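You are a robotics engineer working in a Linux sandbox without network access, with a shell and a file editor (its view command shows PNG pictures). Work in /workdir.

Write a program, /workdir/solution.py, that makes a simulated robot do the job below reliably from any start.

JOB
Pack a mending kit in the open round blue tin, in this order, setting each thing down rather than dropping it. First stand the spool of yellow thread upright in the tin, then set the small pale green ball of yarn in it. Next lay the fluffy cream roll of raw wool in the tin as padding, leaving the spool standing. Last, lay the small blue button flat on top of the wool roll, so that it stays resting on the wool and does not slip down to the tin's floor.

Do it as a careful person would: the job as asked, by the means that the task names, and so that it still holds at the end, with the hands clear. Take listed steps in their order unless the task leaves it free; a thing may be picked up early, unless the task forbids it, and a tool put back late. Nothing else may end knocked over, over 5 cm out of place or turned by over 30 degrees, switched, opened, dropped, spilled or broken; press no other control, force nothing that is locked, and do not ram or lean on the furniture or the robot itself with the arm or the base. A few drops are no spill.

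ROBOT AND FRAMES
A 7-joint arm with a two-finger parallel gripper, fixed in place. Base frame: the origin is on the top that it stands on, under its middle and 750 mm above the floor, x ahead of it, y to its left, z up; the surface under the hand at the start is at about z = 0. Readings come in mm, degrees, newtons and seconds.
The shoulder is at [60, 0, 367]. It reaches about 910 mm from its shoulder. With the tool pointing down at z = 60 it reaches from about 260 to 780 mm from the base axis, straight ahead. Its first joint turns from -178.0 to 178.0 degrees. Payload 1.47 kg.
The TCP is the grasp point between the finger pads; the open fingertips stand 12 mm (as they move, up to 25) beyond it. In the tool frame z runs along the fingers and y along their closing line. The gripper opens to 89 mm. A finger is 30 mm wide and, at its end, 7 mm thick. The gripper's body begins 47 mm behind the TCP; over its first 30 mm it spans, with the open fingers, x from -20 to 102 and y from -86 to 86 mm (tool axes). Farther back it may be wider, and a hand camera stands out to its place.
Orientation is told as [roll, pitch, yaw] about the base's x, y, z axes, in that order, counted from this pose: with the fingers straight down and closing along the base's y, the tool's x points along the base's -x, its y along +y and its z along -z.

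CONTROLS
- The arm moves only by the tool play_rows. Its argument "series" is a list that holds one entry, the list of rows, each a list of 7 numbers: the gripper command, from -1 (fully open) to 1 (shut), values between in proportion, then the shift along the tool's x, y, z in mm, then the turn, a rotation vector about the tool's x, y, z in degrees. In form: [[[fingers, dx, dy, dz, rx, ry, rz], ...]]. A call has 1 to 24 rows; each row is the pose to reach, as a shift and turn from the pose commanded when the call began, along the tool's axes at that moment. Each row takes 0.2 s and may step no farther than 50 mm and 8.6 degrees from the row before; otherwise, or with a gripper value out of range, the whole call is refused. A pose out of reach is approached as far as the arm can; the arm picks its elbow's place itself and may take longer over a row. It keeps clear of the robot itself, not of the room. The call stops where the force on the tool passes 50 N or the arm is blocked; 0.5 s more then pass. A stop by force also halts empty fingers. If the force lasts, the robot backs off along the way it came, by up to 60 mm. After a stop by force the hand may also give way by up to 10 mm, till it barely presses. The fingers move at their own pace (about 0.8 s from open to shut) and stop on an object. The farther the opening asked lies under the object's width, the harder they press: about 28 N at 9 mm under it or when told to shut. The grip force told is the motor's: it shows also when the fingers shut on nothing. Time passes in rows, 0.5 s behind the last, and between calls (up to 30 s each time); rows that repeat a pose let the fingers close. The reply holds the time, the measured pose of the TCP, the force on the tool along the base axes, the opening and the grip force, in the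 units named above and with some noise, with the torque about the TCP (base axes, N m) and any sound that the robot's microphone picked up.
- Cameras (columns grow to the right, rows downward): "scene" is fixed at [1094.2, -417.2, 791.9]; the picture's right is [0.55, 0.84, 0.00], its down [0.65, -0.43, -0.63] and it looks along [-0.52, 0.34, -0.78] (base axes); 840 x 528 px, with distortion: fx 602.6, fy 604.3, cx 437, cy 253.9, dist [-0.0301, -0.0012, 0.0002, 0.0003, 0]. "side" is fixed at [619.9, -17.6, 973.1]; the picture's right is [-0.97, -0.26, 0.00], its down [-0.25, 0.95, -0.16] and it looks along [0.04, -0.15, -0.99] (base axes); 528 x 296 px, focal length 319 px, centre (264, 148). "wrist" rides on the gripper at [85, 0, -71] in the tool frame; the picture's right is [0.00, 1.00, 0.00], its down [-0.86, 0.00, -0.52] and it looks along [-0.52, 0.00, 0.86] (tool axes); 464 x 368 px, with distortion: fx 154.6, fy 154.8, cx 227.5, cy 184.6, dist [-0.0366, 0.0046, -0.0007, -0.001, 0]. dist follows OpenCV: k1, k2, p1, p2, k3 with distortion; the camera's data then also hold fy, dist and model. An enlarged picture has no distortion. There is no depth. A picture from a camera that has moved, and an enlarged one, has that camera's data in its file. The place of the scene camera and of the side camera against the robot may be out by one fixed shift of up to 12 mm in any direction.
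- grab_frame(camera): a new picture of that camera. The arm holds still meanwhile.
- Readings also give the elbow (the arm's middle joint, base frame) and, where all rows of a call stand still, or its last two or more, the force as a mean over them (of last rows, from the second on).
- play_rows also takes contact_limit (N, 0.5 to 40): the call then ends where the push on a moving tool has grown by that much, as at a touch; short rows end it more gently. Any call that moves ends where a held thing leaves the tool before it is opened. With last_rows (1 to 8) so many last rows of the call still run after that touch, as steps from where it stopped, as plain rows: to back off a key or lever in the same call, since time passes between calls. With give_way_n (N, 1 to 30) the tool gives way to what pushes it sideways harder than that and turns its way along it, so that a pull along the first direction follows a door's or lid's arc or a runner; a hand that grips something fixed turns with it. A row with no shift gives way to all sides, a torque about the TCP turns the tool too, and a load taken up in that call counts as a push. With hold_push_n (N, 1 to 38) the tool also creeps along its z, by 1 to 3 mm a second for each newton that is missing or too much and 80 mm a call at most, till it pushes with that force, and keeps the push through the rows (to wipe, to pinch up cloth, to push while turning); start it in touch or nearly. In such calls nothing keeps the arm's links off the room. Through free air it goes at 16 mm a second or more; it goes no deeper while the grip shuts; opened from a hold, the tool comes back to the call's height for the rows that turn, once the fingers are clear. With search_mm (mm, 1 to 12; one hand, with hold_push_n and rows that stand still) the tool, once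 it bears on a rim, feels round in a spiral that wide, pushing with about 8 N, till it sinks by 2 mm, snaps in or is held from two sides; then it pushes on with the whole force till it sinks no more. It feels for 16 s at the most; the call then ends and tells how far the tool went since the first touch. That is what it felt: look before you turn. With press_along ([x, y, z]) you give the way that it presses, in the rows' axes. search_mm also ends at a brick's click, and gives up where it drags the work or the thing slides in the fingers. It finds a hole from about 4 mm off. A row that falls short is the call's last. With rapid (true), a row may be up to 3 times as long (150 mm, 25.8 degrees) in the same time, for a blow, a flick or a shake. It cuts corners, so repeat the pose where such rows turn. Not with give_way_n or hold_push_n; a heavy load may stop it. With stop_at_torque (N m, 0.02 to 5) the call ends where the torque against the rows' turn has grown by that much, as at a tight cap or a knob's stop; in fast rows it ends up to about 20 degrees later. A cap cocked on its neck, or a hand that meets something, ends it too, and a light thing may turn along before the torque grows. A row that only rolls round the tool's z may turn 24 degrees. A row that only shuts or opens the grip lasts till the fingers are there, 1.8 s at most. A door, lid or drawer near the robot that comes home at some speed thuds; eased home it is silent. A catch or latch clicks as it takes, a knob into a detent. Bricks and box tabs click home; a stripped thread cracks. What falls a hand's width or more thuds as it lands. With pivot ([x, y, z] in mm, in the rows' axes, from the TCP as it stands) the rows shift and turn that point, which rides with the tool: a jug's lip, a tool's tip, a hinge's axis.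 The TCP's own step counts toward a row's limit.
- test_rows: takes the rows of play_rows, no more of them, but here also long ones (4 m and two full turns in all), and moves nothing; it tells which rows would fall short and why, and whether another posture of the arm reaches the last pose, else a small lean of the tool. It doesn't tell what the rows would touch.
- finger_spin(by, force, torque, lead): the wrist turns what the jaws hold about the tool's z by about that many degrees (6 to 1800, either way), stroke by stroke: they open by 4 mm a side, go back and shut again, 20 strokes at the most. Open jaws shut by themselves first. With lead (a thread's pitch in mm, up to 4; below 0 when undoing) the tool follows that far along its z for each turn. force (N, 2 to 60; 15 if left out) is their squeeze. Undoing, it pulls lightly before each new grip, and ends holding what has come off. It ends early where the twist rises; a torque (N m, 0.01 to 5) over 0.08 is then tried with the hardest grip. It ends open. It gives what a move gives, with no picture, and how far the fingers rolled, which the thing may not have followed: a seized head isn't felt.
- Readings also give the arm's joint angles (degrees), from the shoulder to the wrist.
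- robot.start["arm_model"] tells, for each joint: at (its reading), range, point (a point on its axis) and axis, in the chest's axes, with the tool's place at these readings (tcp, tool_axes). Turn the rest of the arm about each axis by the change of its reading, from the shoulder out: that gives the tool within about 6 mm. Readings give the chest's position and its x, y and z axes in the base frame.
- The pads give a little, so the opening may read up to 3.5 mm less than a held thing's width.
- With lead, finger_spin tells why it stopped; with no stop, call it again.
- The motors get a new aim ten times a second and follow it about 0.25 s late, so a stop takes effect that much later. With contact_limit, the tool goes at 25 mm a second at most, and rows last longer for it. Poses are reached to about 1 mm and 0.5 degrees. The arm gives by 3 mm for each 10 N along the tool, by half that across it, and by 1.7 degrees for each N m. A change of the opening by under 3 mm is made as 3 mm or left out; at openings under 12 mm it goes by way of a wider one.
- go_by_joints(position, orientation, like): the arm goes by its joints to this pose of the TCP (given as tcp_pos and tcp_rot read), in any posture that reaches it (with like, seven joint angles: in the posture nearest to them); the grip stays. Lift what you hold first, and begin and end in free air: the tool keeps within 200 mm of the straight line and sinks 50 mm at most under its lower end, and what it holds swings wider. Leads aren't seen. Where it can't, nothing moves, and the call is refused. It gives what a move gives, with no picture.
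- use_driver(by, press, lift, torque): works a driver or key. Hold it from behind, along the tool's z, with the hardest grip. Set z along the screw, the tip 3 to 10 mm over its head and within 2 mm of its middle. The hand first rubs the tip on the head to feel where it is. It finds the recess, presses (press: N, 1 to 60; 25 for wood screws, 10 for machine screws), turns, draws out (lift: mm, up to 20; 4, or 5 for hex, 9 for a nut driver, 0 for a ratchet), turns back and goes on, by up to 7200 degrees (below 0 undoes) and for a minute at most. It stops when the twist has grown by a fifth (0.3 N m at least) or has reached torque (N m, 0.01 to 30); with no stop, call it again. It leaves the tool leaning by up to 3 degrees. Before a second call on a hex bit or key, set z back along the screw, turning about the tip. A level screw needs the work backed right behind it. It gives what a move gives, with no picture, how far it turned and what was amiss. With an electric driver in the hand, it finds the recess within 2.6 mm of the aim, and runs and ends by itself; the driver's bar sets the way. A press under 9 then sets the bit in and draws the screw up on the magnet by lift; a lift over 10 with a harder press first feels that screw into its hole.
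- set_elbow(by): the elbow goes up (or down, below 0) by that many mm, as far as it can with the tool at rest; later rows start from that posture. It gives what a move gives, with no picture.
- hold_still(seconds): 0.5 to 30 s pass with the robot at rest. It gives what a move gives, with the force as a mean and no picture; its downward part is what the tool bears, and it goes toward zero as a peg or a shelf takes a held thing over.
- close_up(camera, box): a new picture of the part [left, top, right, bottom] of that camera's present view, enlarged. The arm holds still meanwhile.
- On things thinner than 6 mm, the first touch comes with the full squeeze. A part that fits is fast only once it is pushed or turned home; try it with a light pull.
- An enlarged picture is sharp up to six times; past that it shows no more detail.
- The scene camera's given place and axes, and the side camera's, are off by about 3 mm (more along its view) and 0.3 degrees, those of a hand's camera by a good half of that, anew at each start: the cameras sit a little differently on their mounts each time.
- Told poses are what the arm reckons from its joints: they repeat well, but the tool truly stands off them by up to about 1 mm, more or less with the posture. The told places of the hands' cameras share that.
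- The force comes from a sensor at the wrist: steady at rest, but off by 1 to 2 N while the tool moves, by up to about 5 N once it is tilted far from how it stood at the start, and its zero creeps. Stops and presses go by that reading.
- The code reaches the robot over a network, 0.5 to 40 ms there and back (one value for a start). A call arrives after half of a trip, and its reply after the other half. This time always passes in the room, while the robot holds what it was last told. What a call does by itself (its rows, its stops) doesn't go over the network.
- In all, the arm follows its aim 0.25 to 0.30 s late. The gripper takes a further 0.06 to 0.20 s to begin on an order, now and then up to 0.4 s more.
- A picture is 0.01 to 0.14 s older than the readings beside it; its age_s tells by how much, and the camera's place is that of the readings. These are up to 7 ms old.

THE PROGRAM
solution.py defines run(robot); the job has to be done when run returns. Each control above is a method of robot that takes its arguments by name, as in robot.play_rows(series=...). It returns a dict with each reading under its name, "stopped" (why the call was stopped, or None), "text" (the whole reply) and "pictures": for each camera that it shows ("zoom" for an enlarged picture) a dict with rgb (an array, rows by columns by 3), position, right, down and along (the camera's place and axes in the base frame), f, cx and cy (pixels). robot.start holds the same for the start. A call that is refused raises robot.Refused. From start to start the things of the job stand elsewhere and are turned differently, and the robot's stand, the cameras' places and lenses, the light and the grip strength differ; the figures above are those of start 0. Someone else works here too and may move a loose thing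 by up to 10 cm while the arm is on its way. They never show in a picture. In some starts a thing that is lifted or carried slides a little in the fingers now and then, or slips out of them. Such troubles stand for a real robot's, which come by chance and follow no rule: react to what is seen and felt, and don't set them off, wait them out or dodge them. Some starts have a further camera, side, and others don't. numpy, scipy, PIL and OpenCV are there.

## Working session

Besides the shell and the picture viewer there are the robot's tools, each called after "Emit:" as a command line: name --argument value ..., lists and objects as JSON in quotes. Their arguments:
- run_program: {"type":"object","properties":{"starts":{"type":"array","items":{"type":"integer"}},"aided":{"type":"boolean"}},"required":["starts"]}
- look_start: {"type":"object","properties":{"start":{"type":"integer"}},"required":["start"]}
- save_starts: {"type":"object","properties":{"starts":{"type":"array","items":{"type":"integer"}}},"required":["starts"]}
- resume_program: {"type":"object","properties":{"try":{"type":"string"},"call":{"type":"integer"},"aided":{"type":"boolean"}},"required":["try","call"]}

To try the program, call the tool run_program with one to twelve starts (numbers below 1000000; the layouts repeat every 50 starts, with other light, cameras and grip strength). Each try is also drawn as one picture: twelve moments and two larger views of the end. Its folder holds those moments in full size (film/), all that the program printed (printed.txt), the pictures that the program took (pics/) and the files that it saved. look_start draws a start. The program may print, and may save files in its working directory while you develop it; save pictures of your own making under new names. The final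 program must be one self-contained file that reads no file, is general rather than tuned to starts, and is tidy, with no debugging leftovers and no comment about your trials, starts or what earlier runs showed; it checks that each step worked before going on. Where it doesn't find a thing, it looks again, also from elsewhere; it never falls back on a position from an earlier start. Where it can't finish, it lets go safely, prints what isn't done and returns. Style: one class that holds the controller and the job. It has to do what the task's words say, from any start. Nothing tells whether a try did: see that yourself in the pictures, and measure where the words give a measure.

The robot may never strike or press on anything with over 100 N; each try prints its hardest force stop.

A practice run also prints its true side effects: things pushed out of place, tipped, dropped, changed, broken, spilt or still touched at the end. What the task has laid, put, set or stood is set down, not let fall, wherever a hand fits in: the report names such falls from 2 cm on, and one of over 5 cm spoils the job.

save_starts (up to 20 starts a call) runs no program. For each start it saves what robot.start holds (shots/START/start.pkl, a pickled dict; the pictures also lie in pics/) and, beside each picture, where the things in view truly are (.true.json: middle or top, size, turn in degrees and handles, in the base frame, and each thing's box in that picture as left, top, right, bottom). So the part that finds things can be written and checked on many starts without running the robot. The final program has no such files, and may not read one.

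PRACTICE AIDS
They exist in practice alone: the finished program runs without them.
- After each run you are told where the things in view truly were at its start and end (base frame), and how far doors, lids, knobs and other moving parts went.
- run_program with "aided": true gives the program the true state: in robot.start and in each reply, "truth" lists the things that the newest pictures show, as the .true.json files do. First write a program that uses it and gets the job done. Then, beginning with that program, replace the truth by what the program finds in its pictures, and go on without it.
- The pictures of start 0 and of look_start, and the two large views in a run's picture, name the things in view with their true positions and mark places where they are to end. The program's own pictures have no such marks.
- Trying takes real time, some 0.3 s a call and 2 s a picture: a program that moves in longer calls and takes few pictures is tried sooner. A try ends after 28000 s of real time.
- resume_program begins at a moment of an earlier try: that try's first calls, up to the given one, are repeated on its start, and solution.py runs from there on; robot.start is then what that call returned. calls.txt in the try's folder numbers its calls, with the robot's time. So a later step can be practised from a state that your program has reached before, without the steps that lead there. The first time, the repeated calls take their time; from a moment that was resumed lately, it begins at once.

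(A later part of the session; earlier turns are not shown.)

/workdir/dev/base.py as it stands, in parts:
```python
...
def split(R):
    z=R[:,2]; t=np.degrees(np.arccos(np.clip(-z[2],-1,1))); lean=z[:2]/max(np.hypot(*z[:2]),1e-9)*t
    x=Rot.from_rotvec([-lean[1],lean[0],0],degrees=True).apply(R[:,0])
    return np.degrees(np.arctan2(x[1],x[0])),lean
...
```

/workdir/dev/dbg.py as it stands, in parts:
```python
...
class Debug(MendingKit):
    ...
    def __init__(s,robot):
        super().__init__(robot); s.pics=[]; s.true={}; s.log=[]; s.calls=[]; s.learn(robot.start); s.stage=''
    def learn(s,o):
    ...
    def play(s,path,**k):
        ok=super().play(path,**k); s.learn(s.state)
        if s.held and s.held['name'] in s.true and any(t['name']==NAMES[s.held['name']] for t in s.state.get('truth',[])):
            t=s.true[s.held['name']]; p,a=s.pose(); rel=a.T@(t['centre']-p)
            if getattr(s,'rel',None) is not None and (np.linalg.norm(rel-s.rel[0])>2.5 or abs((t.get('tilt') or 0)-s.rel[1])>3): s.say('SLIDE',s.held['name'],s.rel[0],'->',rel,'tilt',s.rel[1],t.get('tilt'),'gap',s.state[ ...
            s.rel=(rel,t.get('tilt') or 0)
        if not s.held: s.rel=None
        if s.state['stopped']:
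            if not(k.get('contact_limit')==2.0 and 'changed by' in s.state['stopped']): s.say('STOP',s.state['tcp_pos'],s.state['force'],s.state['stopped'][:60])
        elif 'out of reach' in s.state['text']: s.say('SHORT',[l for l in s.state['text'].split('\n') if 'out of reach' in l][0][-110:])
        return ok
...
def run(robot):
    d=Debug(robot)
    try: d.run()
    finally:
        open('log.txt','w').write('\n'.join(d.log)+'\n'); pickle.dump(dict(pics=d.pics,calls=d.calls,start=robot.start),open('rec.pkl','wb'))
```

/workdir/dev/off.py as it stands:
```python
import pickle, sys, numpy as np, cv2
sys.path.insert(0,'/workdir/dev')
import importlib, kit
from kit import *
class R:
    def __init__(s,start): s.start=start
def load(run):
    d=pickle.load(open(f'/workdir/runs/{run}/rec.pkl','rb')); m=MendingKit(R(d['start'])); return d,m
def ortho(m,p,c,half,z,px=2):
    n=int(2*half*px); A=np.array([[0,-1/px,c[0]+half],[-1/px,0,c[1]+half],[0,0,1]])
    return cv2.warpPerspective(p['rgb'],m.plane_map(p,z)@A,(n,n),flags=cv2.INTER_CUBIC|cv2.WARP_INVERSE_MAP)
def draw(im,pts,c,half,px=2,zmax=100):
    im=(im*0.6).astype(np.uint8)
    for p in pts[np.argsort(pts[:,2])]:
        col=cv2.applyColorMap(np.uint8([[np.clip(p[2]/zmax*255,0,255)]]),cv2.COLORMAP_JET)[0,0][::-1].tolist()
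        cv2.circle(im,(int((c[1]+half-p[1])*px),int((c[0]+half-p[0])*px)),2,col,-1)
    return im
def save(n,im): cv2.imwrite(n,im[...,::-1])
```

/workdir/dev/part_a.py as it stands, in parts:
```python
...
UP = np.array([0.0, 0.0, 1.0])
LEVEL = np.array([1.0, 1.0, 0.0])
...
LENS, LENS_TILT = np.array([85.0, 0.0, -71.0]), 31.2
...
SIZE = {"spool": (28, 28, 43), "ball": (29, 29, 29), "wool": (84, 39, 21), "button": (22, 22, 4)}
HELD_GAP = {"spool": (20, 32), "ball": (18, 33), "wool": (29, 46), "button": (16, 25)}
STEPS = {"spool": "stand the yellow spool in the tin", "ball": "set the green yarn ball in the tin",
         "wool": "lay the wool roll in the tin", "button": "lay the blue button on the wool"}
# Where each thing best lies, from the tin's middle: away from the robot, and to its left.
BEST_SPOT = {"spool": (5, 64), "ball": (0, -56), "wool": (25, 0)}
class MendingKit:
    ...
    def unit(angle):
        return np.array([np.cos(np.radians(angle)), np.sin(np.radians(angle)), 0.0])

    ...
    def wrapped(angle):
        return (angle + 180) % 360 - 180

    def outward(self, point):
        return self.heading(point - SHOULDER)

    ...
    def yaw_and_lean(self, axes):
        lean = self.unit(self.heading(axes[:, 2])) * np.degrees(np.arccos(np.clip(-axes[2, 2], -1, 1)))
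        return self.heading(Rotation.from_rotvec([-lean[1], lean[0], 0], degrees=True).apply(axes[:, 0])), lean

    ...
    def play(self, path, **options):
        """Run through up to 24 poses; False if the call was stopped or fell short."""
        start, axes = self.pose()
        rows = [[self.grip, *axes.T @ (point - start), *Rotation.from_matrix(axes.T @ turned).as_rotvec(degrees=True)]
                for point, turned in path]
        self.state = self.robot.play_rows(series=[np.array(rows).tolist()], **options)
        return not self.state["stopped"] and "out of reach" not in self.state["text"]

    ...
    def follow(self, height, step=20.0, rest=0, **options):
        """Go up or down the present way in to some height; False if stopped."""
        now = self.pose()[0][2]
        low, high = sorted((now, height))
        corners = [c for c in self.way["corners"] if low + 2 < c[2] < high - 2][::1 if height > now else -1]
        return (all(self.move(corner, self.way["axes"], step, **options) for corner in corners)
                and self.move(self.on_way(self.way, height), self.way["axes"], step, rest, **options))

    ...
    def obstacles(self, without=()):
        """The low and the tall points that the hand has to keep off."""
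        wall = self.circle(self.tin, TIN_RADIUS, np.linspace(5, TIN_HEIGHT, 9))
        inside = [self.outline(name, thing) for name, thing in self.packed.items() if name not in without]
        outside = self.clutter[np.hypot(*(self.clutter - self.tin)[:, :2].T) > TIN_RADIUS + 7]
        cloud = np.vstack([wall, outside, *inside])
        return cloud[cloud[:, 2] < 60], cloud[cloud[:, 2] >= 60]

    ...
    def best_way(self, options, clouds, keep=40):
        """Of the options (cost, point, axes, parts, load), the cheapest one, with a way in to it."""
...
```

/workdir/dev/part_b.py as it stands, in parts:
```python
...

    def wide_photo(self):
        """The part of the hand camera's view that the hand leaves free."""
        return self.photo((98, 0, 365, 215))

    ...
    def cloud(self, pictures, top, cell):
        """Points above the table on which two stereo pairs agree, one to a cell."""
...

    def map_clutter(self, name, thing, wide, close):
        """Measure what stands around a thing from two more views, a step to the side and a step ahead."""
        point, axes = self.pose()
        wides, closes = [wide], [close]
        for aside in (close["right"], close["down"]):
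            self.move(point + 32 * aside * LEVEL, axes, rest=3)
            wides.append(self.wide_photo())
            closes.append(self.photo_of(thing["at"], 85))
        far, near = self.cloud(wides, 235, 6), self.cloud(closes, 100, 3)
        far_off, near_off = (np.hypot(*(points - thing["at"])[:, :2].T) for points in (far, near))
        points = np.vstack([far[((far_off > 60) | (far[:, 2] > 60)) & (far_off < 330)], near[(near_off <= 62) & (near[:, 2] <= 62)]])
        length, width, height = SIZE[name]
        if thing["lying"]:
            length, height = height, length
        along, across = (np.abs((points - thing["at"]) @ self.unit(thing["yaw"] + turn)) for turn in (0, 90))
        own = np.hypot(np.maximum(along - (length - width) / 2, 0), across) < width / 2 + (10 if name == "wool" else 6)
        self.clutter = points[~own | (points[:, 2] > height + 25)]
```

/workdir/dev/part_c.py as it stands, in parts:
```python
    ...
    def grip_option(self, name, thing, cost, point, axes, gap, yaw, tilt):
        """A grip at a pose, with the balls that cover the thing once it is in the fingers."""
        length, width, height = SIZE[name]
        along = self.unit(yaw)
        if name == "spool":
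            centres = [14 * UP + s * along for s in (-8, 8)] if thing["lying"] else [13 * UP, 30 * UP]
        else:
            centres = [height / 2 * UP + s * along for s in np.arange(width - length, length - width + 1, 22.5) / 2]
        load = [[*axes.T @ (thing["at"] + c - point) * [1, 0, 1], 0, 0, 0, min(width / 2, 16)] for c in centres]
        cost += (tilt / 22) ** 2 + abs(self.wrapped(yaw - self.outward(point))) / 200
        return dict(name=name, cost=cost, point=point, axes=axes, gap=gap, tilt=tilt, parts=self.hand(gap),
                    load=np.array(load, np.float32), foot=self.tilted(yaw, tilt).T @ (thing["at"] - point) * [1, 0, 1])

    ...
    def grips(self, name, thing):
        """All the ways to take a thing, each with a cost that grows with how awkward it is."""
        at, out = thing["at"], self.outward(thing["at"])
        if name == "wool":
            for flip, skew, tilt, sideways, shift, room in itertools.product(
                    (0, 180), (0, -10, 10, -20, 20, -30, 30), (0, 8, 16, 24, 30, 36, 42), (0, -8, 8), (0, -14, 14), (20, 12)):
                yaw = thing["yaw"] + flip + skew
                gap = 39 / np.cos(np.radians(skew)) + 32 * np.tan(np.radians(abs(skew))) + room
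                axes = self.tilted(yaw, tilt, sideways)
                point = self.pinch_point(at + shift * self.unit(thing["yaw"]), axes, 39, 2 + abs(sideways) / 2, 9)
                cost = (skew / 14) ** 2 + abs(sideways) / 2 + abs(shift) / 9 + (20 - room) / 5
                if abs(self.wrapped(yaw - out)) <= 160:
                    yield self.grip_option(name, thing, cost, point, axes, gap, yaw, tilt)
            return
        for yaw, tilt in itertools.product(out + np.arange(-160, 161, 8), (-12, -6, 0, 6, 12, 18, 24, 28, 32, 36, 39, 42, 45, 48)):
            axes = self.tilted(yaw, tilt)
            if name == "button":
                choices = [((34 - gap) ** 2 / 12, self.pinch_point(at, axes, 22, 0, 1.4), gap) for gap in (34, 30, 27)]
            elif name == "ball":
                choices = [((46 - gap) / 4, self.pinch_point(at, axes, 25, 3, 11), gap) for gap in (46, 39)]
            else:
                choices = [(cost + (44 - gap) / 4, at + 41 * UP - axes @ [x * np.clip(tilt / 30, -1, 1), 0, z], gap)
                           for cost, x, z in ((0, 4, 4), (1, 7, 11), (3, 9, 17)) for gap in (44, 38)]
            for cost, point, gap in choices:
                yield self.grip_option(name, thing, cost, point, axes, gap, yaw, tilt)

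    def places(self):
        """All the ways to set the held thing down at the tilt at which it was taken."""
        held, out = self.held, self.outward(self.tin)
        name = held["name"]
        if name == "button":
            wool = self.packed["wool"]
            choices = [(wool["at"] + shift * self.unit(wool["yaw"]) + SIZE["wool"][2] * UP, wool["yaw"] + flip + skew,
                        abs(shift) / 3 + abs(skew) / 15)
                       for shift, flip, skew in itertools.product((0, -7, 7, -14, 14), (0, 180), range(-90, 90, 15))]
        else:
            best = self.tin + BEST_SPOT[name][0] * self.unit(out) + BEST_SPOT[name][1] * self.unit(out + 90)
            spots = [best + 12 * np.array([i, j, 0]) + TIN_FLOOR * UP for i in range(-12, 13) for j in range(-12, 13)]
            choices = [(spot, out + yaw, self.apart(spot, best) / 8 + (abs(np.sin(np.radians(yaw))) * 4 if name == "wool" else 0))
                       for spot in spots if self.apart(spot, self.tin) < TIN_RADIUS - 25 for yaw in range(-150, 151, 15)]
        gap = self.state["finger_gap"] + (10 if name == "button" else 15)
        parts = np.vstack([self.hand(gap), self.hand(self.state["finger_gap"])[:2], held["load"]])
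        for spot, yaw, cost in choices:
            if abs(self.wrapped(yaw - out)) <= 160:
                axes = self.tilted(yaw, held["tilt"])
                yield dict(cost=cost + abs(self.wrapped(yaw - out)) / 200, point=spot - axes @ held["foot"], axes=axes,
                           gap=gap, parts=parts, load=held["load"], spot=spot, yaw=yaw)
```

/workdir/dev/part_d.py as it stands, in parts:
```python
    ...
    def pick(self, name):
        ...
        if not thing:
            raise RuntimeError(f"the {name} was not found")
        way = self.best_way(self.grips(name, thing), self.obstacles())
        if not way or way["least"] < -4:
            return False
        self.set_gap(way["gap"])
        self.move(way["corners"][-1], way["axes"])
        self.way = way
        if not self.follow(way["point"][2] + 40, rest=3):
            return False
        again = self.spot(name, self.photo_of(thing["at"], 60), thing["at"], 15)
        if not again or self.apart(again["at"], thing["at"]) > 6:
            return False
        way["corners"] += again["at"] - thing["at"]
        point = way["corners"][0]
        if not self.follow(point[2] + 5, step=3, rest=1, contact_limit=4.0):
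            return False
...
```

Emit:
run_program --starts '[0,4,20,25,6,13,8,15]' --aided true

```text
start 0: the program ran to its end; ended at 282 s after 193 calls; force stops 0; side effects: none; picture: runs/013_start0/film.png
truly, at the start (base frame, mm): thread spool middle [876.0, -224.0, 22.0], turned -80.0 degrees; bobbin tin middle [672.0, -63.0, 43.0], turned -45.0 degrees; small green yarn ball middle [722.0, 196.0, 14.0]; roll of raw wool middle [741.0, -359.0, 11.0], turned -116.0 degrees; button middle [825.0, -149.0, 2.0], turned -158.0 degrees; sanding block middle [502.0, -92.0, 15.0], turned -41.0 degrees; warp thread middle [426.0, 175.0, 23.0]; warp thread middle [424.0, 179.0, 23.0]; warp thread middle [421.0, 184.0, 23.0]; warp thread middle [418.0, 189.0, 23.0]; warp thread middle [415.0, 194.0, 23.0]; warp thread middle [413.0, 198.0, 23.0]; warp thread middle [410.0, 203.0, 23.0]; warp thread middle [407.0, 207.0, 23.0]; warp thread middle [404.0, 212.0, 23.0]; warp thread middle [401.0, 216.0, 23.0]
truly, at the end (base frame, mm): thread spool middle [695.0, 0.0, 26.0], turned 28.0 degrees; bobbin tin middle [672.0, -63.0, 43.0], turned -45.0 degrees; small green yarn ball middle [667.0, -119.0, 18.0]; roll of raw wool middle [741.0, -359.0, 11.0], turned -116.0 degrees; button middle [825.0, -149.0, 2.0], turned -158.0 degrees; licker-in roller middle [894.0, -418.0, 79.0], turned to -0.8 degrees (shut 0.0, open 360.0); drum carder crank middle [971.0, -348.0, 106.0], turned to -3.1 degrees (shut 0.0, open 360.0); thread spool middle [796.0, -180.0, 22.0], turned -45.0 degrees; waxing sponge middle [608.0, -197.0, 14.0]; thread spool middle [866.0, -109.0, 22.0], turned 35.0 degrees; wide shed stick middle [481.0, -205.0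, 4.0], turned -45.0 degrees; sanding block middle [502.0, -92.0, 15.0], turned -41.0 degrees
truly, parts that move: drum carder crank turns from 0 (shut) to 360 (open) degrees: 0 at the start, -3.1 to 0 on the way, -3.1 at the end; licker-in roller turns from 0 (shut) to 360 (open) degrees: 0 at the start, -0.8 to 0 on the way, -0.8 at the end
Not done: lay the wool roll in the tin
Not done: lay the blue button on the wool

start 4: the program ran to its end; ended at 238 s after 157 calls; force stops 0; side effects: none; picture: runs/013_start4/film.png
truly, at the start (base frame, mm): thread spool middle [752.0, 482.0, 22.0], turned 83.0 degrees; bobbin tin middle [520.0, 430.0, 43.0], turned 0.0 degrees; small green yarn ball middle [372.0, 649.0, 14.0]; roll of raw wool middle [750.0, 184.0, 11.0], turned 81.0 degrees; button middle [640.0, 274.0, 2.0], turned -133.0 degrees; sanding block middle [420.0, 290.0, 15.0], turned 4.0 degrees; warp thread middle [178.0, 425.0, 23.0]; wide shed stick middle [485.0, 195.0, 4.0], turned 0.0 degrees; warp thread middle [173.0, 426.0, 23.0]; warp thread middle [167.0, 428.0, 23.0]; warp thread middle [163.0, 429.0, 23.0]; warp thread middle [157.0, 430.0, 23.0]; warp thread middle [152.0, 432.0, 23.0]; warp thread middle [146.0, 433.0, 23.0]; warp thread middle [142.0, 434.0, 23.0]; warp thread middle [136.0, 436.0, 23.0]
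truly, at the end (base frame, mm): thread spool middle [481.0, 469.0, 26.0], turned -155.0 degrees; bobbin tin middle [520.0, 430.0, 43.0], turned 0.0 degrees; small green yarn ball middle [558.0, 403.0, 18.0]; roll of raw wool middle [534.0, 455.0, 15.0], turned 42.0 degrees; button middle [534.0, 454.0, 27.0], turned -114.0 degrees; sanding block middle [420.0, 290.0, 15.0], turned 4.0 degrees; wide shed stick middle [485.0, 195.0, 4.0], turned 0.0 degrees; waxing sponge middle [570.0, 290.0, 14.0]; warp thread middle [178.0, 425.0, 23.0]; warp thread middle [173.0, 426.0, 23.0]; warp thread middle [167.0, 428.0, 23.0]; warp thread middle [163.0, 429.0, 23.0]; warp thread middle [157.0, 430.0, 23.0]; warp thread middle [152.0, 432.0, 23.0]; warp thread middle [146.0, 433.0, 23.0]; white skein middle [418.0, 597.0, 19.0]
truly, parts that move: drum carder crank turns from 0 (shut) to 360 (open) degrees: 0 at the start, 0 to 0 on the way, 0 at the end; licker-in roller turns from 0 (shut) to 360 (open) degrees: 0 at the start, 0 to 0 on the way, 0 at the end

start 20: the program ran to its end; ended at 330 s after 218 calls; force stops 0; side effects: none; picture: runs/013_start20/film.png
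truly, at the start (base frame, mm): thread spool middle [754.0, 473.0, 22.0], turned -152.0 degrees; bobbin tin middle [520.0, 430.0, 43.0], turned 0.0 degrees; small green yarn ball middle [372.0, 649.0, 14.0]; roll of raw wool middle [756.0, 383.0, 11.0], turned 91.0 degrees; button middle [694.0, 152.0, 2.0], turned 110.0 degrees; warp thread middle [75.0, 434.0, 23.0]; warp thread middle [69.0, 435.0, 23.0]; warp thread middle [80.0, 433.0, 23.0]; warp thread middle [64.0, 435.0, 23.0]; warp thread middle [58.0, 437.0, 23.0]; warp thread middle [85.0, 431.0, 23.0]; warp thread middle [54.0, 438.0, 23.0]; warp thread middle [48.0, 439.0, 23.0]; warp thread middle [90.0, 430.0, 23.0]; warp thread middle [43.0, 440.0, 23.0]; warp thread middle [96.0, 428.0, 23.0]
truly, at the end (base frame, mm): thread spool middle [482.0, 480.0, 26.0], turned -53.0 degrees; bobbin tin middle [522.0, 432.0, 43.0], turned 0.0 degrees; small green yarn ball middle [562.0, 391.0, 18.0]; roll of raw wool middle [563.0, 459.0, 15.0], turned 51.0 degrees; button middle [563.0, 459.0, 27.0], turned 126.0 degrees; sanding block middle [420.0, 290.0, 15.0], turned 4.0 degrees; wide shed stick middle [485.0, 195.0, 4.0], turned 0.0 degrees; waxing sponge middle [570.0, 290.0, 14.0]; warp thread middle [178.0, 425.0, 23.0]; warp thread middle [173.0, 426.0, 23.0]; warp thread middle [167.0, 428.0, 23.0]; warp thread middle [163.0, 429.0, 23.0]; warp thread middle [157.0, 430.0, 23.0]; warp thread middle [152.0, 432.0, 23.0]; warp thread middle [146.0, 433.0, 23.0]; white skein middle [418.0, 597.0, 19.0]
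truly, parts that move: drum carder crank turns from 0 (shut) to 360 (open) degrees: 0 at the start, 0 to 0 on the way, 0 at the end; licker-in roller turns from 0 (shut) to 360 (open) degrees: 0 at the start, 0 to 0 on the way, 0 at the end

start 25: the program ran to its end; ended at 233 s after 153 calls; force stops 0; side effects: none; picture: runs/013_start25/film.png
truly, at the start (base frame, mm): thread spool middle [746.0, 479.0, 22.0], turned -80.0 degrees; bobbin tin middle [520.0, 430.0, 43.0], turned 0.0 degrees; small green yarn ball middle [372.0, 649.0, 14.0]; roll of raw wool middle [772.0, 217.0, 11.0], turned 144.0 degrees; button middle [694.0, 482.0, 2.0], turned -9.0 degrees; warp thread middle [178.0, 425.0, 23.0]; warp thread middle [173.0, 426.0, 23.0]; warp thread middle [167.0, 428.0, 23.0]; warp thread middle [163.0, 429.0, 23.0]; warp thread middle [157.0, 430.0, 23.0]; warp thread middle [152.0, 432.0, 23.0]; warp thread middle [146.0, 433.0, 23.0]; warp thread middle [142.0, 434.0, 23.0]; grooved heddle bar middle [62.0, 383.0, 31.0], turned -104.0 degrees; warp thread middle [136.0, 436.0, 23.0]; warp thread middle [131.0, 437.0, 23.0]
truly, at the end (base frame, mm): thread spool middle [480.0, 480.0, 26.0], turned -19.0 degrees; bobbin tin middle [520.0, 430.0, 43.0], turned 0.0 degrees; small green yarn ball middle [559.0, 391.0, 18.0]; roll of raw wool middle [538.0, 447.0, 15.0], turned -122.0 degrees; button middle [538.0, 447.0, 27.0], turned -12.0 degrees; sanding block middle [420.0, 290.0, 15.0], turned 4.0 degrees; wide shed stick middle [485.0, 195.0, 4.0], turned 0.0 degrees; waxing sponge middle [570.0, 290.0, 14.0]; warp thread middle [178.0, 425.0, 23.0]; warp thread middle [173.0, 426.0, 23.0]; warp thread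 middle [167.0, 428.0, 23.0]; warp thread middle [163.0, 429.0, 23.0]; warp thread middle [157.0, 430.0, 23.0]; warp thread middle [152.0, 432.0, 23.0]; warp thread middle [146.0, 433.0, 23.0]; white skein middle [418.0, 597.0, 19.0]
truly, parts that move: drum carder crank turns from 0 (shut) to 360 (open) degrees: 0 at the start, 0 to 0 on the way, 0 at the end; licker-in roller turns from 0 (shut) to 360 (open) degrees: 0 at the start, 0 to 0 on the way, 0 at the end

start 6: the program ran to its end; ended at 236 s after 167 calls; force stops 0; side effects: none; picture: runs/013_start6/film.png
truly, at the start (base frame, mm): thread spool middle [663.0, 487.0, 22.0], turned 97.0 degrees; bobbin tin middle [420.0, 430.0, 43.0], turned 0.0 degrees; small green yarn ball middle [272.0, 649.0, 14.0]; roll of raw wool middle [598.0, 300.0, 11.0], turned 74.0 degrees; button middle [679.0, 426.0, 2.0], turned 167.0 degrees; wide shed stick middle [385.0, 195.0, 4.0], turned 0.0 degrees; waxing sponge middle [470.0, 290.0, 14.0]; sanding block middle [320.0, 290.0, 15.0], turned 4.0 degrees; thread spool middle [590.0, 435.0, 22.0], turned 0.0 degrees
truly, at the end (base frame, mm): thread spool middle [375.0, 475.0, 26.0], turned -122.0 degrees; bobbin tin middle [420.0, 430.0, 43.0], turned 0.0 degrees; small green yarn ball middle [463.0, 393.0, 18.0]; roll of raw wool middle [429.0, 443.0, 15.0], turned 48.0 degrees; button middle [679.0, 426.0, 2.0], turned 167.0 degrees; waxing sponge middle [470.0, 290.0, 14.0]; thread spool middle [590.0, 435.0, 22.0], turned 0.0 degrees; wide shed stick middle [385.0, 195.0, 4.0], turned 0.0 degrees; thread spool middle [590.0, 535.0, 22.0], turned 80.0 degrees; sanding block middle [320.0, 290.0, 15.0], turned 4.0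 degrees; licker-in roller middle [828.0, 336.0, 79.0], turned to 0.0 degrees (shut 0.0, open 360.0); drum carder crank middle [833.0, 440.0, 106.0], turned to 0.0 degrees (shut 0.0, open 360.0); thick straw skein middle [444.0, 633.0, 27.0]; grey and orange skein middle [534.0, 649.0, 17.0]; small red skein middle [413.0, 639.0, 8.0]; white skein middle [318.0, 597.0, 19.0]
truly, parts that move: drum carder crank turns from 0 (shut) to 360 (open) degrees: 0 at the start, 0 to 0 on the way, 0 at the end; licker-in roller turns from 0 (shut) to 360 (open) degrees: 0 at the start, 0 to 0 on the way, 0 at the end
Not done: lay the blue button on the wool

start 13: the program ran to its end; ended at 231 s after 163 calls; force stops 0; side effects: none; picture: runs/013_start13/film.png
truly, at the start (base frame, mm): thread spool middle [618.0, 485.0, 22.0], turned 40.0 degrees; bobbin tin middle [420.0, 430.0, 43.0], turned 0.0 degrees; small green yarn ball middle [272.0, 649.0, 14.0]; roll of raw wool middle [659.0, 243.0, 11.0], turned -13.0 degrees; button middle [672.0, 448.0, 2.0], turned 49.0 degrees; sanding block middle [320.0, 290.0, 15.0], turned 4.0 degrees; white skein middle [318.0, 597.0, 19.0]; warp thread middle [78.0, 425.0, 23.0]; warp thread middle [73.0, 426.0, 23.0]; warp thread middle [67.0, 428.0, 23.0]; waxing sponge middle [470.0, 290.0, 14.0]; warp thread middle [63.0, 429.0, 23.0]; warp thread middle [57.0, 430.0, 23.0]; thick straw skein middle [444.0, 633.0, 27.0]; warp thread middle [52.0, 432.0, 23.0]; warp thread middle [46.0, 433.0, 23.0]
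truly, at the end (base frame, mm): thread spool middle [387.0, 475.0, 26.0], turned 140.0 degrees; bobbin tin middle [420.0, 430.0, 43.0], turned 0.0 degrees; small green yarn ball middle [463.0, 394.0, 18.0]; roll of raw wool middle [448.0, 462.0, 15.0], turned 50.0 degrees; button middle [672.0, 448.0, 2.0], turned 49.0 degrees; waxing sponge middle [470.0, 290.0, 14.0]; thread spool middle [590.0, 435.0, 22.0], turned 0.0 degrees; thread spool middle [590.0, 535.0, 22.0], turned 80.0 degrees; sanding block middle [320.0, 290.0, 15.0], turned 4.0 degrees; wide shed stick middle [385.0, 195.0, 4.0], turned 0.0 degrees; licker-in roller middle [828.0, 336.0, 79.0], turned to 0.0 degrees (shut 0.0, open 360.0); drum carder crank middle [833.0, 440.0, 106.0], turned to 0.0 degrees (shut 0.0, open 360.0); thick straw skein middle [444.0, 633.0, 27.0]; grey and orange skein middle [534.0, 649.0, 17.0]; white skein middle [318.0, 597.0, 19.0]; pale green skein middle [410.0, 687.0, 16.0]
truly, parts that move: drum carder crank turns from 0 (shut) to 360 (open) degrees: 0 at the start, 0 to 0 on the way, 0 at the end; licker-in roller turns from 0 (shut) to 360 (open) degrees: 0 at the start, 0 to 0 on the way, 0 at the end
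Not done: lay the blue button on the wool

start 8: the program ran to its end; ended at 227 s after 136 calls; force stops 0; side effects: none; picture: runs/013_start8/film.png
truly, at the start (base frame, mm): thread spool middle [657.0, 457.0, 22.0], turned 156.0 degrees; bobbin tin middle [420.0, 430.0, 43.0], turned 0.0 degrees; small green yarn ball middle [272.0, 649.0, 14.0]; roll of raw wool middle [654.0, 172.0, 11.0], turned -96.0 degrees; button middle [417.0, 251.0, 2.0], turned 54.0 degrees; warp thread middle [78.0, 425.0, 23.0]; warp thread middle [73.0, 426.0, 23.0]; warp thread middle [67.0, 428.0, 23.0]; warp thread middle [63.0, 429.0, 23.0]; warp thread middle [57.0, 430.0, 23.0]; warp thread middle [52.0, 432.0, 23.0]; warp thread middle [46.0, 433.0, 23.0]; white skein middle [318.0, 597.0, 19.0]; warp thread middle [42.0, 434.0, 23.0]; warp thread middle [36.0, 436.0, 23.0]; warp thread middle [31.0, 437.0, 23.0]
truly, at the end (base frame, mm): thread spool middle [373.0, 475.0, 26.0], turned -37.0 degrees; bobbin tin middle [420.0, 430.0, 43.0], turned 0.0 degrees; small green yarn ball middle [450.0, 406.0, 18.0]; roll of raw wool middle [437.0, 461.0, 15.0], turned -115.0 degrees; button middle [437.0, 462.0, 27.0], turned 76.0 degrees; sanding block middle [320.0, 290.0, 15.0], turned 4.0 degrees; wide shed stick middle [385.0, 195.0, 4.0], turned 0.0 degrees; waxing sponge middle [470.0, 290.0, 14.0]; warp thread middle [78.0, 425.0, 23.0]; warp thread middle [73.0, 426.0, 23.0]; warp thread middle [67.0, 428.0, 23.0]; warp thread middle [63.0, 429.0, 23.0]; white skein middle [318.0, 597.0, 19.0]; warp thread middle [57.0, 430.0, 23.0]; warp thread middle [52.0, 432.0, 23.0]; thread spool middle [590.0, 435.0, 22.0], turned 0.0 degrees
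truly, parts that move: drum carder crank turns from 0 (shut) to 360 (open) degrees: 0 at the start, 0 to 0 on the way, 0 at the end; licker-in roller turns from 0 (shut) to 360 (open) degrees: 0 at the start, 0 to 0 on the way, 0 at the end

start 15: the program ran to its end; ended at 227 s after 137 calls; force stops 0; side effects: none; picture: runs/013_start15/film.png
truly, at the start (base frame, mm): thread spool middle [709.0, 467.0, 22.0], turned 73.0 degrees; bobbin tin middle [470.0, 430.0, 43.0], turned 0.0 degrees; small green yarn ball middle [322.0, 649.0, 14.0]; roll of raw wool middle [676.0, 344.0, 11.0], turned -3.0 degrees; button middle [608.0, 477.0, 2.0], turned 73.0 degrees; sanding block middle [370.0, 290.0, 15.0], turned 4.0 degrees; wide shed stick middle [435.0, 195.0, 4.0], turned 0.0 degrees; waxing sponge middle [520.0, 290.0, 14.0]; warp thread middle [128.0, 425.0, 23.0]; warp thread middle [123.0, 426.0, 23.0]; warp thread middle [117.0, 428.0, 23.0]; warp thread middle [113.0, 429.0, 23.0]; thread spool middle [640.0, 435.0, 22.0], turned 0.0 degrees; warp thread middle [107.0, 430.0, 23.0]; white skein middle [368.0, 597.0, 19.0]; warp thread middle [102.0, 432.0, 23.0]
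truly, at the end (base frame, mm): thread spool middle [439.0, 480.0, 26.0], turned 167.0 degrees; bobbin tin middle [470.0, 430.0, 43.0], turned 0.0 degrees; small green yarn ball middle [499.0, 402.0, 18.0]; roll of raw wool middle [499.0, 459.0, 15.0], turned 46.0 degrees; button middle [500.0, 460.0, 27.0], turned -74.0 degrees; sanding block middle [370.0, 290.0, 15.0], turned 4.0 degrees; wide shed stick middle [435.0, 195.0, 4.0], turned 0.0 degrees; waxing sponge middle [520.0, 290.0, 14.0]; warp thread middle [128.0, 425.0, 23.0]; warp thread middle [123.0, 426.0, 23.0]; warp thread middle [117.0, 428.0, 23.0]; warp thread middle [113.0, 429.0, 23.0]; warp thread middle [107.0, 430.0, 23.0]; warp thread middle [102.0, 432.0, 23.0]; warp thread middle [96.0, 433.0, 23.0]; white skein middle [368.0, 597.0, 19.0]
truly, parts that move: drum carder crank turns from 0 (shut) to 360 (open) degrees: 0 at the start, 0 to 0 on the way, 0 at the end; licker-in roller turns from 0 (shut) to 360 (open) degrees: 0 at the start, 0 to 0 on the way, 0 at the end
```

```bash
cd /workdir && cat > dev/lg.sh <<'EOF'
#!/bin/bash
# compact logs: lg.sh run starts...
r=$1; shift
for s in "$@"; do echo "== $s"; grep -v -E "INSPECT|PUT .* True|PICK .* True|touch -?[01]\.|  spot|  tin" /workdir/runs/${r}_start$s/log.txt | sed -E 's/  +/ /g; s/yaw-out/y/; s/ lift.*cpu/ cpu/; s/ \[[0-9]+, [0-9]+\]$//; s/\.0([],])/\1/g; s/stopped in row [0-9]+: //' | cut -c1-170 | awk '{k=$0; sub(/^[0-9.]+ /,"",k); if($2=="way" && $13+0<3 && $15+0>8) next; print}' | head -${N:-16}; done
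EOF
chmod +x dev/lg.sh; dev/lg.sh 013 0 4 20 25 6 13 8 15
```

```text
== 0
17.4 way spool y -25 lean 48 gap 44 cost 7.9 total 54.8 least -2.7 spare 9 [ 861.6 -212.2 45.7] cpu 1.4
30.2 STOP [861.9, -211.5, 72.9] [1.1, 0.8, 0.7] the force on the tool changed by as much a
30.2 PICK spool False gap 44.1 ([876, -224, 22], -80, 0)
39.9 way spool y -25 lean 48 gap 44 cost 7.9 total 58.1 least -3.2 spare 9 [ 861.6 -212.2 45.7] cpu 1.8
51.9 STOP [862.4, -211.1, 71.6] [0.6, 0.8, 0.9] the force on the tool changed by as much a
51.9 PICK spool False gap 44.1 ([876, -224, 22], -80, 0)
61.7 way spool y -25 lean 48 gap 44 cost 7.9 total 52.8 least -2.1 spare 9 [ 861.6 -212.2 45.7] cpu 1.3
71.8 STOP [862.4, -210.8, 70.6] [0.6, 1.4, 0.6] the force on the tool changed by as much a
71.8 PICK spool False gap 44.1 ([876, -224, 22], -80, 0)
81.6 way spool y -25 lean 48 gap 44 cost 7.9 total 52.2 least -2.0 spare 9 [ 861.6 -212.2 45.7] cpu 1.8
94.1 STOP [861.3, -212, 63.8] [1, 0.7, 0.4] the force on the tool changed by as much 
94.1 PICK spool False gap 44.1 ([876, -224, 22], -80, 0)
104.1 way spool y -25 lean 48 gap 44 cost 7.9 total 48.5 least -1.5 spare 9 [ 861.6 -212.2 45.7] cpu 2.0
131.6 SLIDE spool [-6.1 -0.4 29.6] -> [-6.4 0.6 29.9] tilt 1 7 gap 27.5 tcp [710.8 -35.2 175.6]
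133.4 SLIDE spool [-6.4 0.6 29.9] -> [-6.2 0.2 29.6] tilt 7 1 gap 27.5 tcp [688.7 -17.5 174.5]
159.5 way ball y 72 lean 32 gap 46 cost 2.5 total 8.0 least 3.2 spare 49 [721.8 190.2 32. ] cpu 4.2
== 4
12.6 way spool y 0 lean 42 gap 44 cost 4.6 total 5.0 least 9.2 spare 10 [741.7 474.8 44.5] cpu 1.2
21.5 PICK spool False gap 43.9 ([784, 397, 22], 85, 0)
31.1 way spool y -16 lean 42 gap 44 cost 3.7 total 4.4 least 14.3 spare 15 [778.5 395.8 41.3] cpu 1.5
57.8 SLIDE spool [-9.4 -1.8 18.7] -> [-9.2 0.5 19. ] tilt 0 10 gap 27.6 tcp [523.4 449.1 170.9]
59.8 SLIDE spool [-9.2 0.5 19. ] -> [-9.3 0.6 19.1] tilt 10 1 gap 27.6 tcp [483.5 464.4 169.5]
86.3 way ball y 64 lean 6 gap 46 cost 0.4 total 7.7 least 2.5 spare 8 [373. 647.7 29.3] cpu 2.8
141.4 way wool y 46 lean 8 gap 73 cost 2.4 total 3.8 least 6.1 spare 26 [748.9 181.9 27.8] cpu 0.9
157.8 way wool y -1 lean 8 gap 55 cost 1.5 total 3.3 least 6.3 spare 88 [536.5 457.5 31.8] cpu 7.5
== 20
12.6 way spool y 0 lean 39 gap 44 cost 4.1 total 7.4 least 11.2 spare 10 [743.8 466. 45.1] cpu 1.7
66.0 way ball y 72 lean 18 gap 46 cost 1.0 total 12.7 least 0.6 spare 16 [376.1 645.1 31.3] cpu 2.9
123.8 way wool y 42 lean 42 gap 73 cost 5.9 total 6.1 least 20.0 spare 14 [754.1 377.5 29.8] cpu 0.8
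138.7 PICK wool False gap 46.1 ([756, 383, 11], 91, 1)
151.1 way wool y 41 lean 42 gap 73 cost 5.9 total 6.1 least 20.0 spare 16 [754. 377.5 29.8] cpu 0.8
165.6 PICK wool False gap 46.7 ([755, 384, 11], 90, 2)
178.0 way wool y 40 lean 42 gap 73 cost 5.9 total 6.1 least 20.0 spare 18 [752.9 378.6 29.8] cpu 0.9
193.2 PICK wool False gap 46.4 ([755, 384, 11], 89, 3)
205.1 way wool y 40 lean 42 gap 73 cost 5.9 total 6.1 least 20.0 spare 19 [751.9 378.6 29.8] cpu 0.8
220.3 PICK wool False gap 46.7 ([754, 384, 12], 89, 2)
232.4 way wool y 48 lean 42 gap 65 cost 4.4 total 5.7 least 20.0 spare 6 [751.7 378.3 29.8] cpu 0.8
248.6 way wool y 1 lean 42 gap 57 cost 3.4 total 5.7 least 7.4 spare 153 [558. 455.1 33.8] cpu 7.1
== 25
12.5 way spool y 0 lean 42 gap 44 cost 3.6 total 4.1 least 16.9 spare 9 [741.4 475.8 41.3] cpu 1.1
21.5 PICK spool False gap 44.1 ([766, 425, 22], -81, 0)
31.2 way spool y 41 lean 48 gap 44 cost 8.0 total 20.2 least 6.4 spare 7 [759.9 407.4 45.7] cpu 1.5
86.3 way ball y 72 lean 28 gap 46 cost 2.0 total 10.5 least 1.9 spare 20 [376.2 645. 32. ] cpu 2.9
159.8 way wool y 15 lean 16 gap 54 cost 1.1 total 1.3 least 7.8 spare 124 [535.5 442.6 33.2] cpu 0.9
192.1 way button y 24 lean 28 gap 34 cost 1.7 total 9.8 least 6.2 spare 7 [694.3 482.5 29.1] cpu 1.1
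== 6
32.1 way spool y 84 lean 28 gap 42 cost 0.5 total 1.6 least 7.8 spare 146 [378.1 471.6 46.8] cpu 0.9
42.1 SLIDE spool [-5.2 -0.1 20.5] -> [-5.5 0.4 20.4] tilt 0 9 gap 27.3 tcp [425.1 465. 172. ]
44.0 SLIDE spool [-5.5 0.4 20.4] -> [-6.1 0.4 20.6] tilt 9 1 gap 27.3 tcp [390.1 461.8 171. ]
70.4 way ball y 64 lean 12 gap 46 cost 0.6 total 13.1 least 0.4 spare 9 [269.5 651.4 30.5] cpu 4.4
172.2 way button y 64 lean 32 gap 34 cost 2.4 total 84.1 least -7.6 spare 5 [679.2 424.8 29.1] cpu 5.7
172.2 PICK button False gap 54.9 ([679, 426, 2], 167, 0)
182.8 way button y -56 lean 32 gap 34 cost 2.4 total 78.1 least -5.4 spare 19 [677.9 426.4 29.1] cpu 5.0
182.8 PICK button False gap 54.9 ([679, 426, 2], 167, 0)
192.7 way button y 56 lean 32 gap 34 cost 2.4 total 84.0 least -8.5 spare 19 [679. 424.8 29.1] cpu 5.8
192.7 PICK button False gap 54.9 ([679, 426, 2], 167, 0)
203.4 way button y -56 lean 36 gap 34 cost 3.0 total 81.3 least -4.4 spare 23 [676.2 427.1 29. ] cpu 6.0
203.4 PICK button False gap 54.9 ([679, 426, 2], 167, 0)
214.6 way button y 32 lean 32 gap 34 cost 2.3 total 80.5 least -7.1 spare 53 [678.5 424.9 29.1] cpu 6.0
214.6 PICK button False gap 54.9 ([679, 426, 2], 167, 0)
225.5 way button y -56 lean 36 gap 34 cost 3.0 total 83.0 least -5.2 spare 23 [676.2 427.1 29. ] cpu 5.7
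225.5 PICK button False gap 54.9 ([679, 426, 2], 167, 0)
== 13
64.5 way ball y 56 lean 32 gap 46 cost 2.4 total 13.2 least 0.9 spare 88 [275.6 644.4 32. ] cpu 4.1
138.1 way wool y 0 lean 8 gap 54 cost 2.1 total 3.3 least 6.4 spare 147 [446.5 459.4 31.8] cpu 2.6
171.4 way button y 32 lean 36 gap 34 cost 2.8 total 71.5 least -7.0 spare 53 [670.9 445.2 29. ] cpu 4.7
171.4 PICK button False gap 53.1 ([672, 448, 2], 49, 0)
181.2 way button y 40 lean 36 gap 34 cost 2.9 total 69.0 least -6.8 spare 44 [671.3 445.1 29. ] cpu 4.9
181.2 PICK button False gap 53.1 ([672, 448, 2], 49, 0)
191.2 way button y 24 lean 36 gap 34 cost 2.8 total 64.8 least -7.8 spare 61 [670.5 445.4 29. ] cpu 4.5
191.2 PICK button False gap 53.1 ([672, 448, 2], 49, 0)
200.8 way button y 40 lean 36 gap 34 cost 2.9 total 71.4 least -7.5 spare 44 [671.3 445.1 29. ] cpu 4.8
200.8 PICK button False gap 53.1 ([672, 448, 2], 49, 0)
210.7 way button y 40 lean 36 gap 34 cost 2.9 total 72.6 least -6.7 spare 44 [671.3 445.1 29. ] cpu 5.3
210.7 PICK button False gap 53.1 ([672, 448, 2], 49, 0)
221.2 way button y -8 lean 28 gap 34 cost 1.7 total 70.5 least -6.2 spare 50 [672.5 448.3 29.1] cpu 4.7
221.2 PICK button False gap 53.1 ([672, 448, 2], 49, 0)
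230.9 way button y 40 lean 36 gap 34 cost 2.9 total 52.4 least -6.5 spare 44 [671.3 445.1 29. ] cpu 4.7
230.9 PICK button False gap 53.1 ([672, 448, 2], 49, 0)
== 8
12.3 way spool y -65 lean 48 gap 44 cost 8.1 total 12.6 least 6.5 spare 15 [640.3 465.3 45.7] cpu 3.0
42.8 SLIDE spool [-5.8 0. 30.6] -> [-5.9 0.4 30.4] tilt 0 39 gap 27.6 tcp [472.8 468.6 175.6]
46.8 SLIDE spool [-5.9 0.4 30.4] -> [-5.5 -0.3 31. ] tilt 39 1 gap 27.6 tcp [388.2 463. 173.8]
73.9 way ball y -112 lean 0 gap 46 cost 0.6 total 13.8 least 0.1 spare 34 [272. 649. 27.9] cpu 4.3
146.2 way wool y 14 lean 0 gap 54 cost 2.6 total 2.9 least 7.7 spare 121 [436.1 461.2 30. ] cpu 7.5
== 15
12.3 way spool y -8 lean 32 gap 44 cost 2.2 total 7.8 least 10.8 spare 28 [704.1 464.4 42.3] cpu 2.7
66.8 way ball y -112 lean 0 gap 46 cost 0.6 total 11.9 least 0.8 spare 17 [322. 649. 27.9] cpu 3.9
136.8 way wool y 0 lean 8 gap 54 cost 2.1 total 4.0 least 5.6 spare 114 [497.6 458.4 31.8] cpu 8.9
176.3 way button y 152 lean 12 gap 34 cost 1.1 total 2.1 least 6.6 spare 26 [614.2 478.4 27.5] cpu 2.1
198.0 way button y 0 lean 12 gap 32 cost 0.0 total 0.3 least 7.7 spare 39 [494.4 455.4 52.5] cpu 0.2
```

```bash
cd /workdir && N=40 dev/lg.sh 013 0 | tail -12; cat > dev/t3.py <<'EOF'
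from off import *
d,m=load('013_start0'); P=d['pics']
rows=[]
k=1
t=P[k]['truth']['spool']; c=np.array(t['centre'])*LEVEL; tin=np.array(P[k]['truth']['tin']['centre'])*LEVEL
far=m.cloud([P[k],P[k+2],P[k+4]],235,6)
Rz=Rotation.from_euler('z',45,degrees=True); q=Rz.apply(far-tin)
h=q[(q[:,2]>150)&(q[:,0]<305)&(abs(q[:,1])<60)]
print(len(h),h.min(0),h.max(0)); 
for z in range(150,200,8):
    g=h[(h[:,2]>=z)&(h[:,2]<z+8)]
    if len(g): print(z,len(g),np.round(g.min(0)),np.round(g.max(0)))
EOF
cd dev; python3 t3.py
```

```text
253.2 way wool y -68 lean 25 gap 73 cost 7.6 total 8.0 least 20.0 spare 7 [ 738. -354.6 33.8] cpu 0.9
258.5 SHORT ar as the arm can: row 14 (row 14: joint 1 at its end (1 is at the shoulder); short by 4.0 mm and 1.0 degrees)
260.6 SHORT far as the arm can: row 8 (row 8: joint 1 at its end (1 is at the shoulder); short by 20.0 mm and 0.0 degrees)
260.6 PICK wool False gap 73.1 ([741, -359, 11], -116, 0)
262.4 SHORT far as the arm can: row 6 (row 6: joint 1 at its end (1 is at the shoulder); short by 12.0 mm and 0.0 degrees)
263.2 SHORT far as the arm can: row 1 (row 1: joint 1 at its end (1 is at the shoulder); short by 14.0 mm and 0.0 degrees)
270.3 way wool y -68 lean 25 gap 73 cost 7.6 total 8.0 least 20.0 spare 7 [ 738. -354.6 33.8] cpu 0.8
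276.0 SHORT ar as the arm can: row 14 (row 14: joint 1 at its end (1 is at the shoulder); short by 4.0 mm and 1.0 degrees)
278.2 SHORT far as the arm can: row 7 (row 7: joint 1 at its end (1 is at the shoulder); short by 4.0 mm and 0.0 degrees)
278.2 PICK wool False gap 73.1 ([741, -359, 11], -116, 0)
280.7 SHORT far as the arm can: row 6 (row 6: joint 1 at its end (1 is at the shoulder); short by 16.0 mm and 0.0 degrees)
281.5 SHORT far as the arm can: row 1 (row 1: joint 1 at its end (1 is at the shoulder); short by 16.0 mm and 0.0 degrees)
167 [241.63699291  -1.20132718 151.48357093] [304.02989061  24.91256757 185.99241144]
150 19 [242.  -1. 151.] [304.  25. 158.]
158 53 [242.  -1. 160.] [304.  24. 164.]
166 28 [242.  -0. 172.] [303.  21. 174.]
174 30 [243.  -1. 174.] [304.  23. 182.]
182 37 [245.   3. 182.] [303.  18. 186.]
```

```bash
cd /workdir && cat > dev/ed.py <<'EOF'
def sub(f,a,b):
    s=open(f).read(); assert s.count(a)==1,(f,a,s.count(a)); open(f,'w').write(s.replace(a,b))
A='/workdir/dev/part_a.py';B='/workdir/dev/part_b.py';C='/workdir/dev/part_c.py';D='/workdir/dev/part_d.py';V='/workdir/dev/part_v.py';G='/workdir/dev/dbg.py'
EOF
cd dev && python3 - <<'EOF'
from ed import *
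sub(A,'"wool": (29, 46)','"wool": (29, 52)')
sub(C,'''        along = self.unit(yaw)
        if name''','''        along = self.unit(thing["yaw"])
        if name''')
sub(C,'''(thing["at"] + c - point) * [1, 0, 1], 0, 0, 0, min(width / 2, 16)] for c in centres]
''','''(thing["at"] + c - point), 0, 0, 0, min(width / 2, 16)] for c in centres]
        load = [[x, abs(y), *rest] for x, y, *rest in load]
''')
sub(C,'cost += (tilt / 22) ** 2 +','cost += (tilt / (22 if tilt > 0 else 15)) ** 2 +')
sub(C,'''        for yaw, tilt in itertools.product(out + np.arange(-160, 161, 8), (-12, -6, 0, 6, 12, 18, 24, 28, 32, 36, 39, 42, 45, 48)):
''','''        tilts = [tilt for tilt in (-45, -42, -38, -33, -28, -23, -18, -12, -6, 0, 6, 12, 18, 24, 28, 32, 36, 39, 42, 45, 48)
                 if tilt >= LEAST_TILT[name]]
        for yaw, tilt in itertools.product(out + np.arange(-160, 161, 8), tilts):
''')
sub(A,'''# Where each thing best lies''','''LEAST_TILT = {"spool": -45, "ball": -18, "button": -33}
# Where each thing best lies''')
sub(C,'cost=cost + abs(self.wrapped(yaw - out)) / 200, point=spot','cost=cost + abs(self.wrapped(yaw - out) - held["roll"]) / 200, point=spot')
sub(C,'abs(self.wrapped(yaw - self.outward(point))) / 200\n        return dict(name=name,','abs(roll) / 200\n        return dict(name=name, roll=roll,')
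sub(C,'''        cost += (tilt''','''        roll = self.wrapped(yaw - self.outward(point))
        cost += (tilt''')
sub(D,'''        if not self.follow(way["point"][2] + 40, rest=3):''','''        lens = way["axes"] @ LENS
        if not self.follow(max(way["point"][2] + 40, SIZE[name][2] + np.hypot(*lens[:2]) - lens[2]), rest=3):''')
sub(G,'''ok=super().play(path,**k); s.learn(s.state)
''','''ok=super().play(path,**k); s.learn(s.state)
        import sys; f=sys._getframe(1); st=[]
        while f and len(st)<4: st.append(f.f_code.co_name); f=f.f_back
        s.joints.append('%.1f %s %s %s'%(s.state['time_s'],np.round(s.state['joint angles']).astype(int).tolist(),np.round(s.state['tcp_pos']).astype(int).tolist(),'/'.join(st[1:])))
''')
sub(G,"s.pics=[];","s.pics=[]; s.joints=[];")
sub(G,"open('log.txt','w')","open('joints.txt','w').write('\\n'.join(d.joints)+'\\n'); open('log.txt','w')")
sub(G,'''rel=a.T@(t['centre']-p)
''','''rel=a.T@(t['centre']-p); t=dict(t,tilt=(t.get('tilt') or 0) if s.way else 0)
''')
EOF
./build.sh truth && cat > t2.py <<'EOF'
from off import *
import time,sys
def plans(run,names):
  d,m=load(run); P=d['pics']; done=set()
  for k in range(len(P)-5):
    name=P[k]['item']
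    if not(P[k+2]['stage'][:2]==['wide_photo','map_clutter'] and P[k]['stage'][1]=='study') or name not in names or name in done: continue
    done.add(name)
    t=P[k]['truth'][name]; c=np.array(t['centre'])*LEVEL; m.tin=np.array(P[k]['truth']['tin']['centre'])*LEVEL
    m.packed={n:dict(at=np.array(P[k]['truth'][n]['centre'])*LEVEL+4*UP,yaw=P[k]['truth'][n].get('yaw',0),lying=False) for n in list(STEPS)[:list(STEPS).index(name)]}
    it=iter([P[k+2],P[k+4]]); it2=iter([P[k+3],P[k+5]])
    m.move=lambda *a,**k:True; m.wide_photo=lambda:next(it); m.photo_of=lambda *a:next(it2)
    th=dict(at=c,yaw=t.get('yaw',0),lying=False); m.map_clutter(name,th,P[k],P[k+1])
    def show(w,t0):
        if not w: print('   none'); return
        y,l=m.yaw_and_lean(w['axes'])
        print(run,name,'y',round(m.wrapped(y-m.outward(w['point']))),'tilt',round(l@m.unit(y)),'gap',round(w['gap']),'cost',round(w['cost'],1),round(w['total'],1),'least',round(w['least'],1),np.round(w['corners'][1:3]-w['point']).astype(int).tolist(),round(time.time()-t0,1))
    t0=time.time(); w=m.best_way(m.grips(name,th),m.obstacles()); show(w,t0)
    m.held=w; m.state=dict(m.state,finger_gap={'spool':27.6,'ball':24,'wool':40,'button':22}[name])
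    t0=time.time(); show(m.best_way(m.places(),m.obstacles(['wool'] if name=='button' else []),keep=15),t0)
for a in sys.argv[1:]:
    r,n=a.split(':'); plans(r,n.split(','))
EOF
python3 t2.py 013_start0:spool 010_start36:spool 013_start6:button 013_start13:button 013_start8:spool 013_start25:button
```

```text
013_start0 spool y 160 tilt -45 gap 44 cost 10.8 17.8 least 8.0 [[0, 0, 40], [20, 29, 50]] 1.9
013_start0 spool y -110 tilt -45 gap 43 cost 2.8 4.6 least 10.6 [[0, 0, 40], [0, 0, 40]] 2.2
010_start36 spool y 127 tilt -42 gap 44 cost 9.5 9.9 least 17.6 [[0, 0, 40], [-45, 12, 92]] 5.6
010_start36 spool y -95 tilt -42 gap 43 cost 1.1 5.1 least 8.3 [[0, 0, 40], [0, 0, 40]] 3.6
013_start6 button y -136 tilt -33 gap 34 cost 5.5 9.8 least 8.7 [[0, 0, 14], [-8, -37, 73]] 2.7
013_start6 button y -17 tilt -33 gap 32 cost 3.9 4.5 least 15.3 [[0, 0, 40], [-29, -19, 50]] 0.4
013_start13 button y 120 tilt -33 gap 34 cost 5.4 20.3 least 3.4 [[0, 0, 14], [-35, 15, 73]] 2.1
013_start13 button y 90 tilt -33 gap 32 cost 10.8 23.0 least 6.1 [[0, 0, 40], [0, 0, 40]] 0.3
013_start8 spool y 120 tilt -33 gap 44 cost 5.4 6.2 least 13.5 [[0, 0, 40], [-35, 15, 99]] 3.7
013_start8 spool y -96 tilt -33 gap 43 cost 1.0 5.3 least 6.9 [[0, 0, 14], [15, -12, 43]] 3.8
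013_start25 button y 24 tilt 28 gap 34 cost 1.7 9.8 least 6.2 [[0, 0, 40], [0, 0, 40]] 1.3
013_start25 button y 15 tilt 28 gap 32 cost 0.0 0.0 least 20.0 [[0, 0, 40], [0, 0, 40]] 0.1
```

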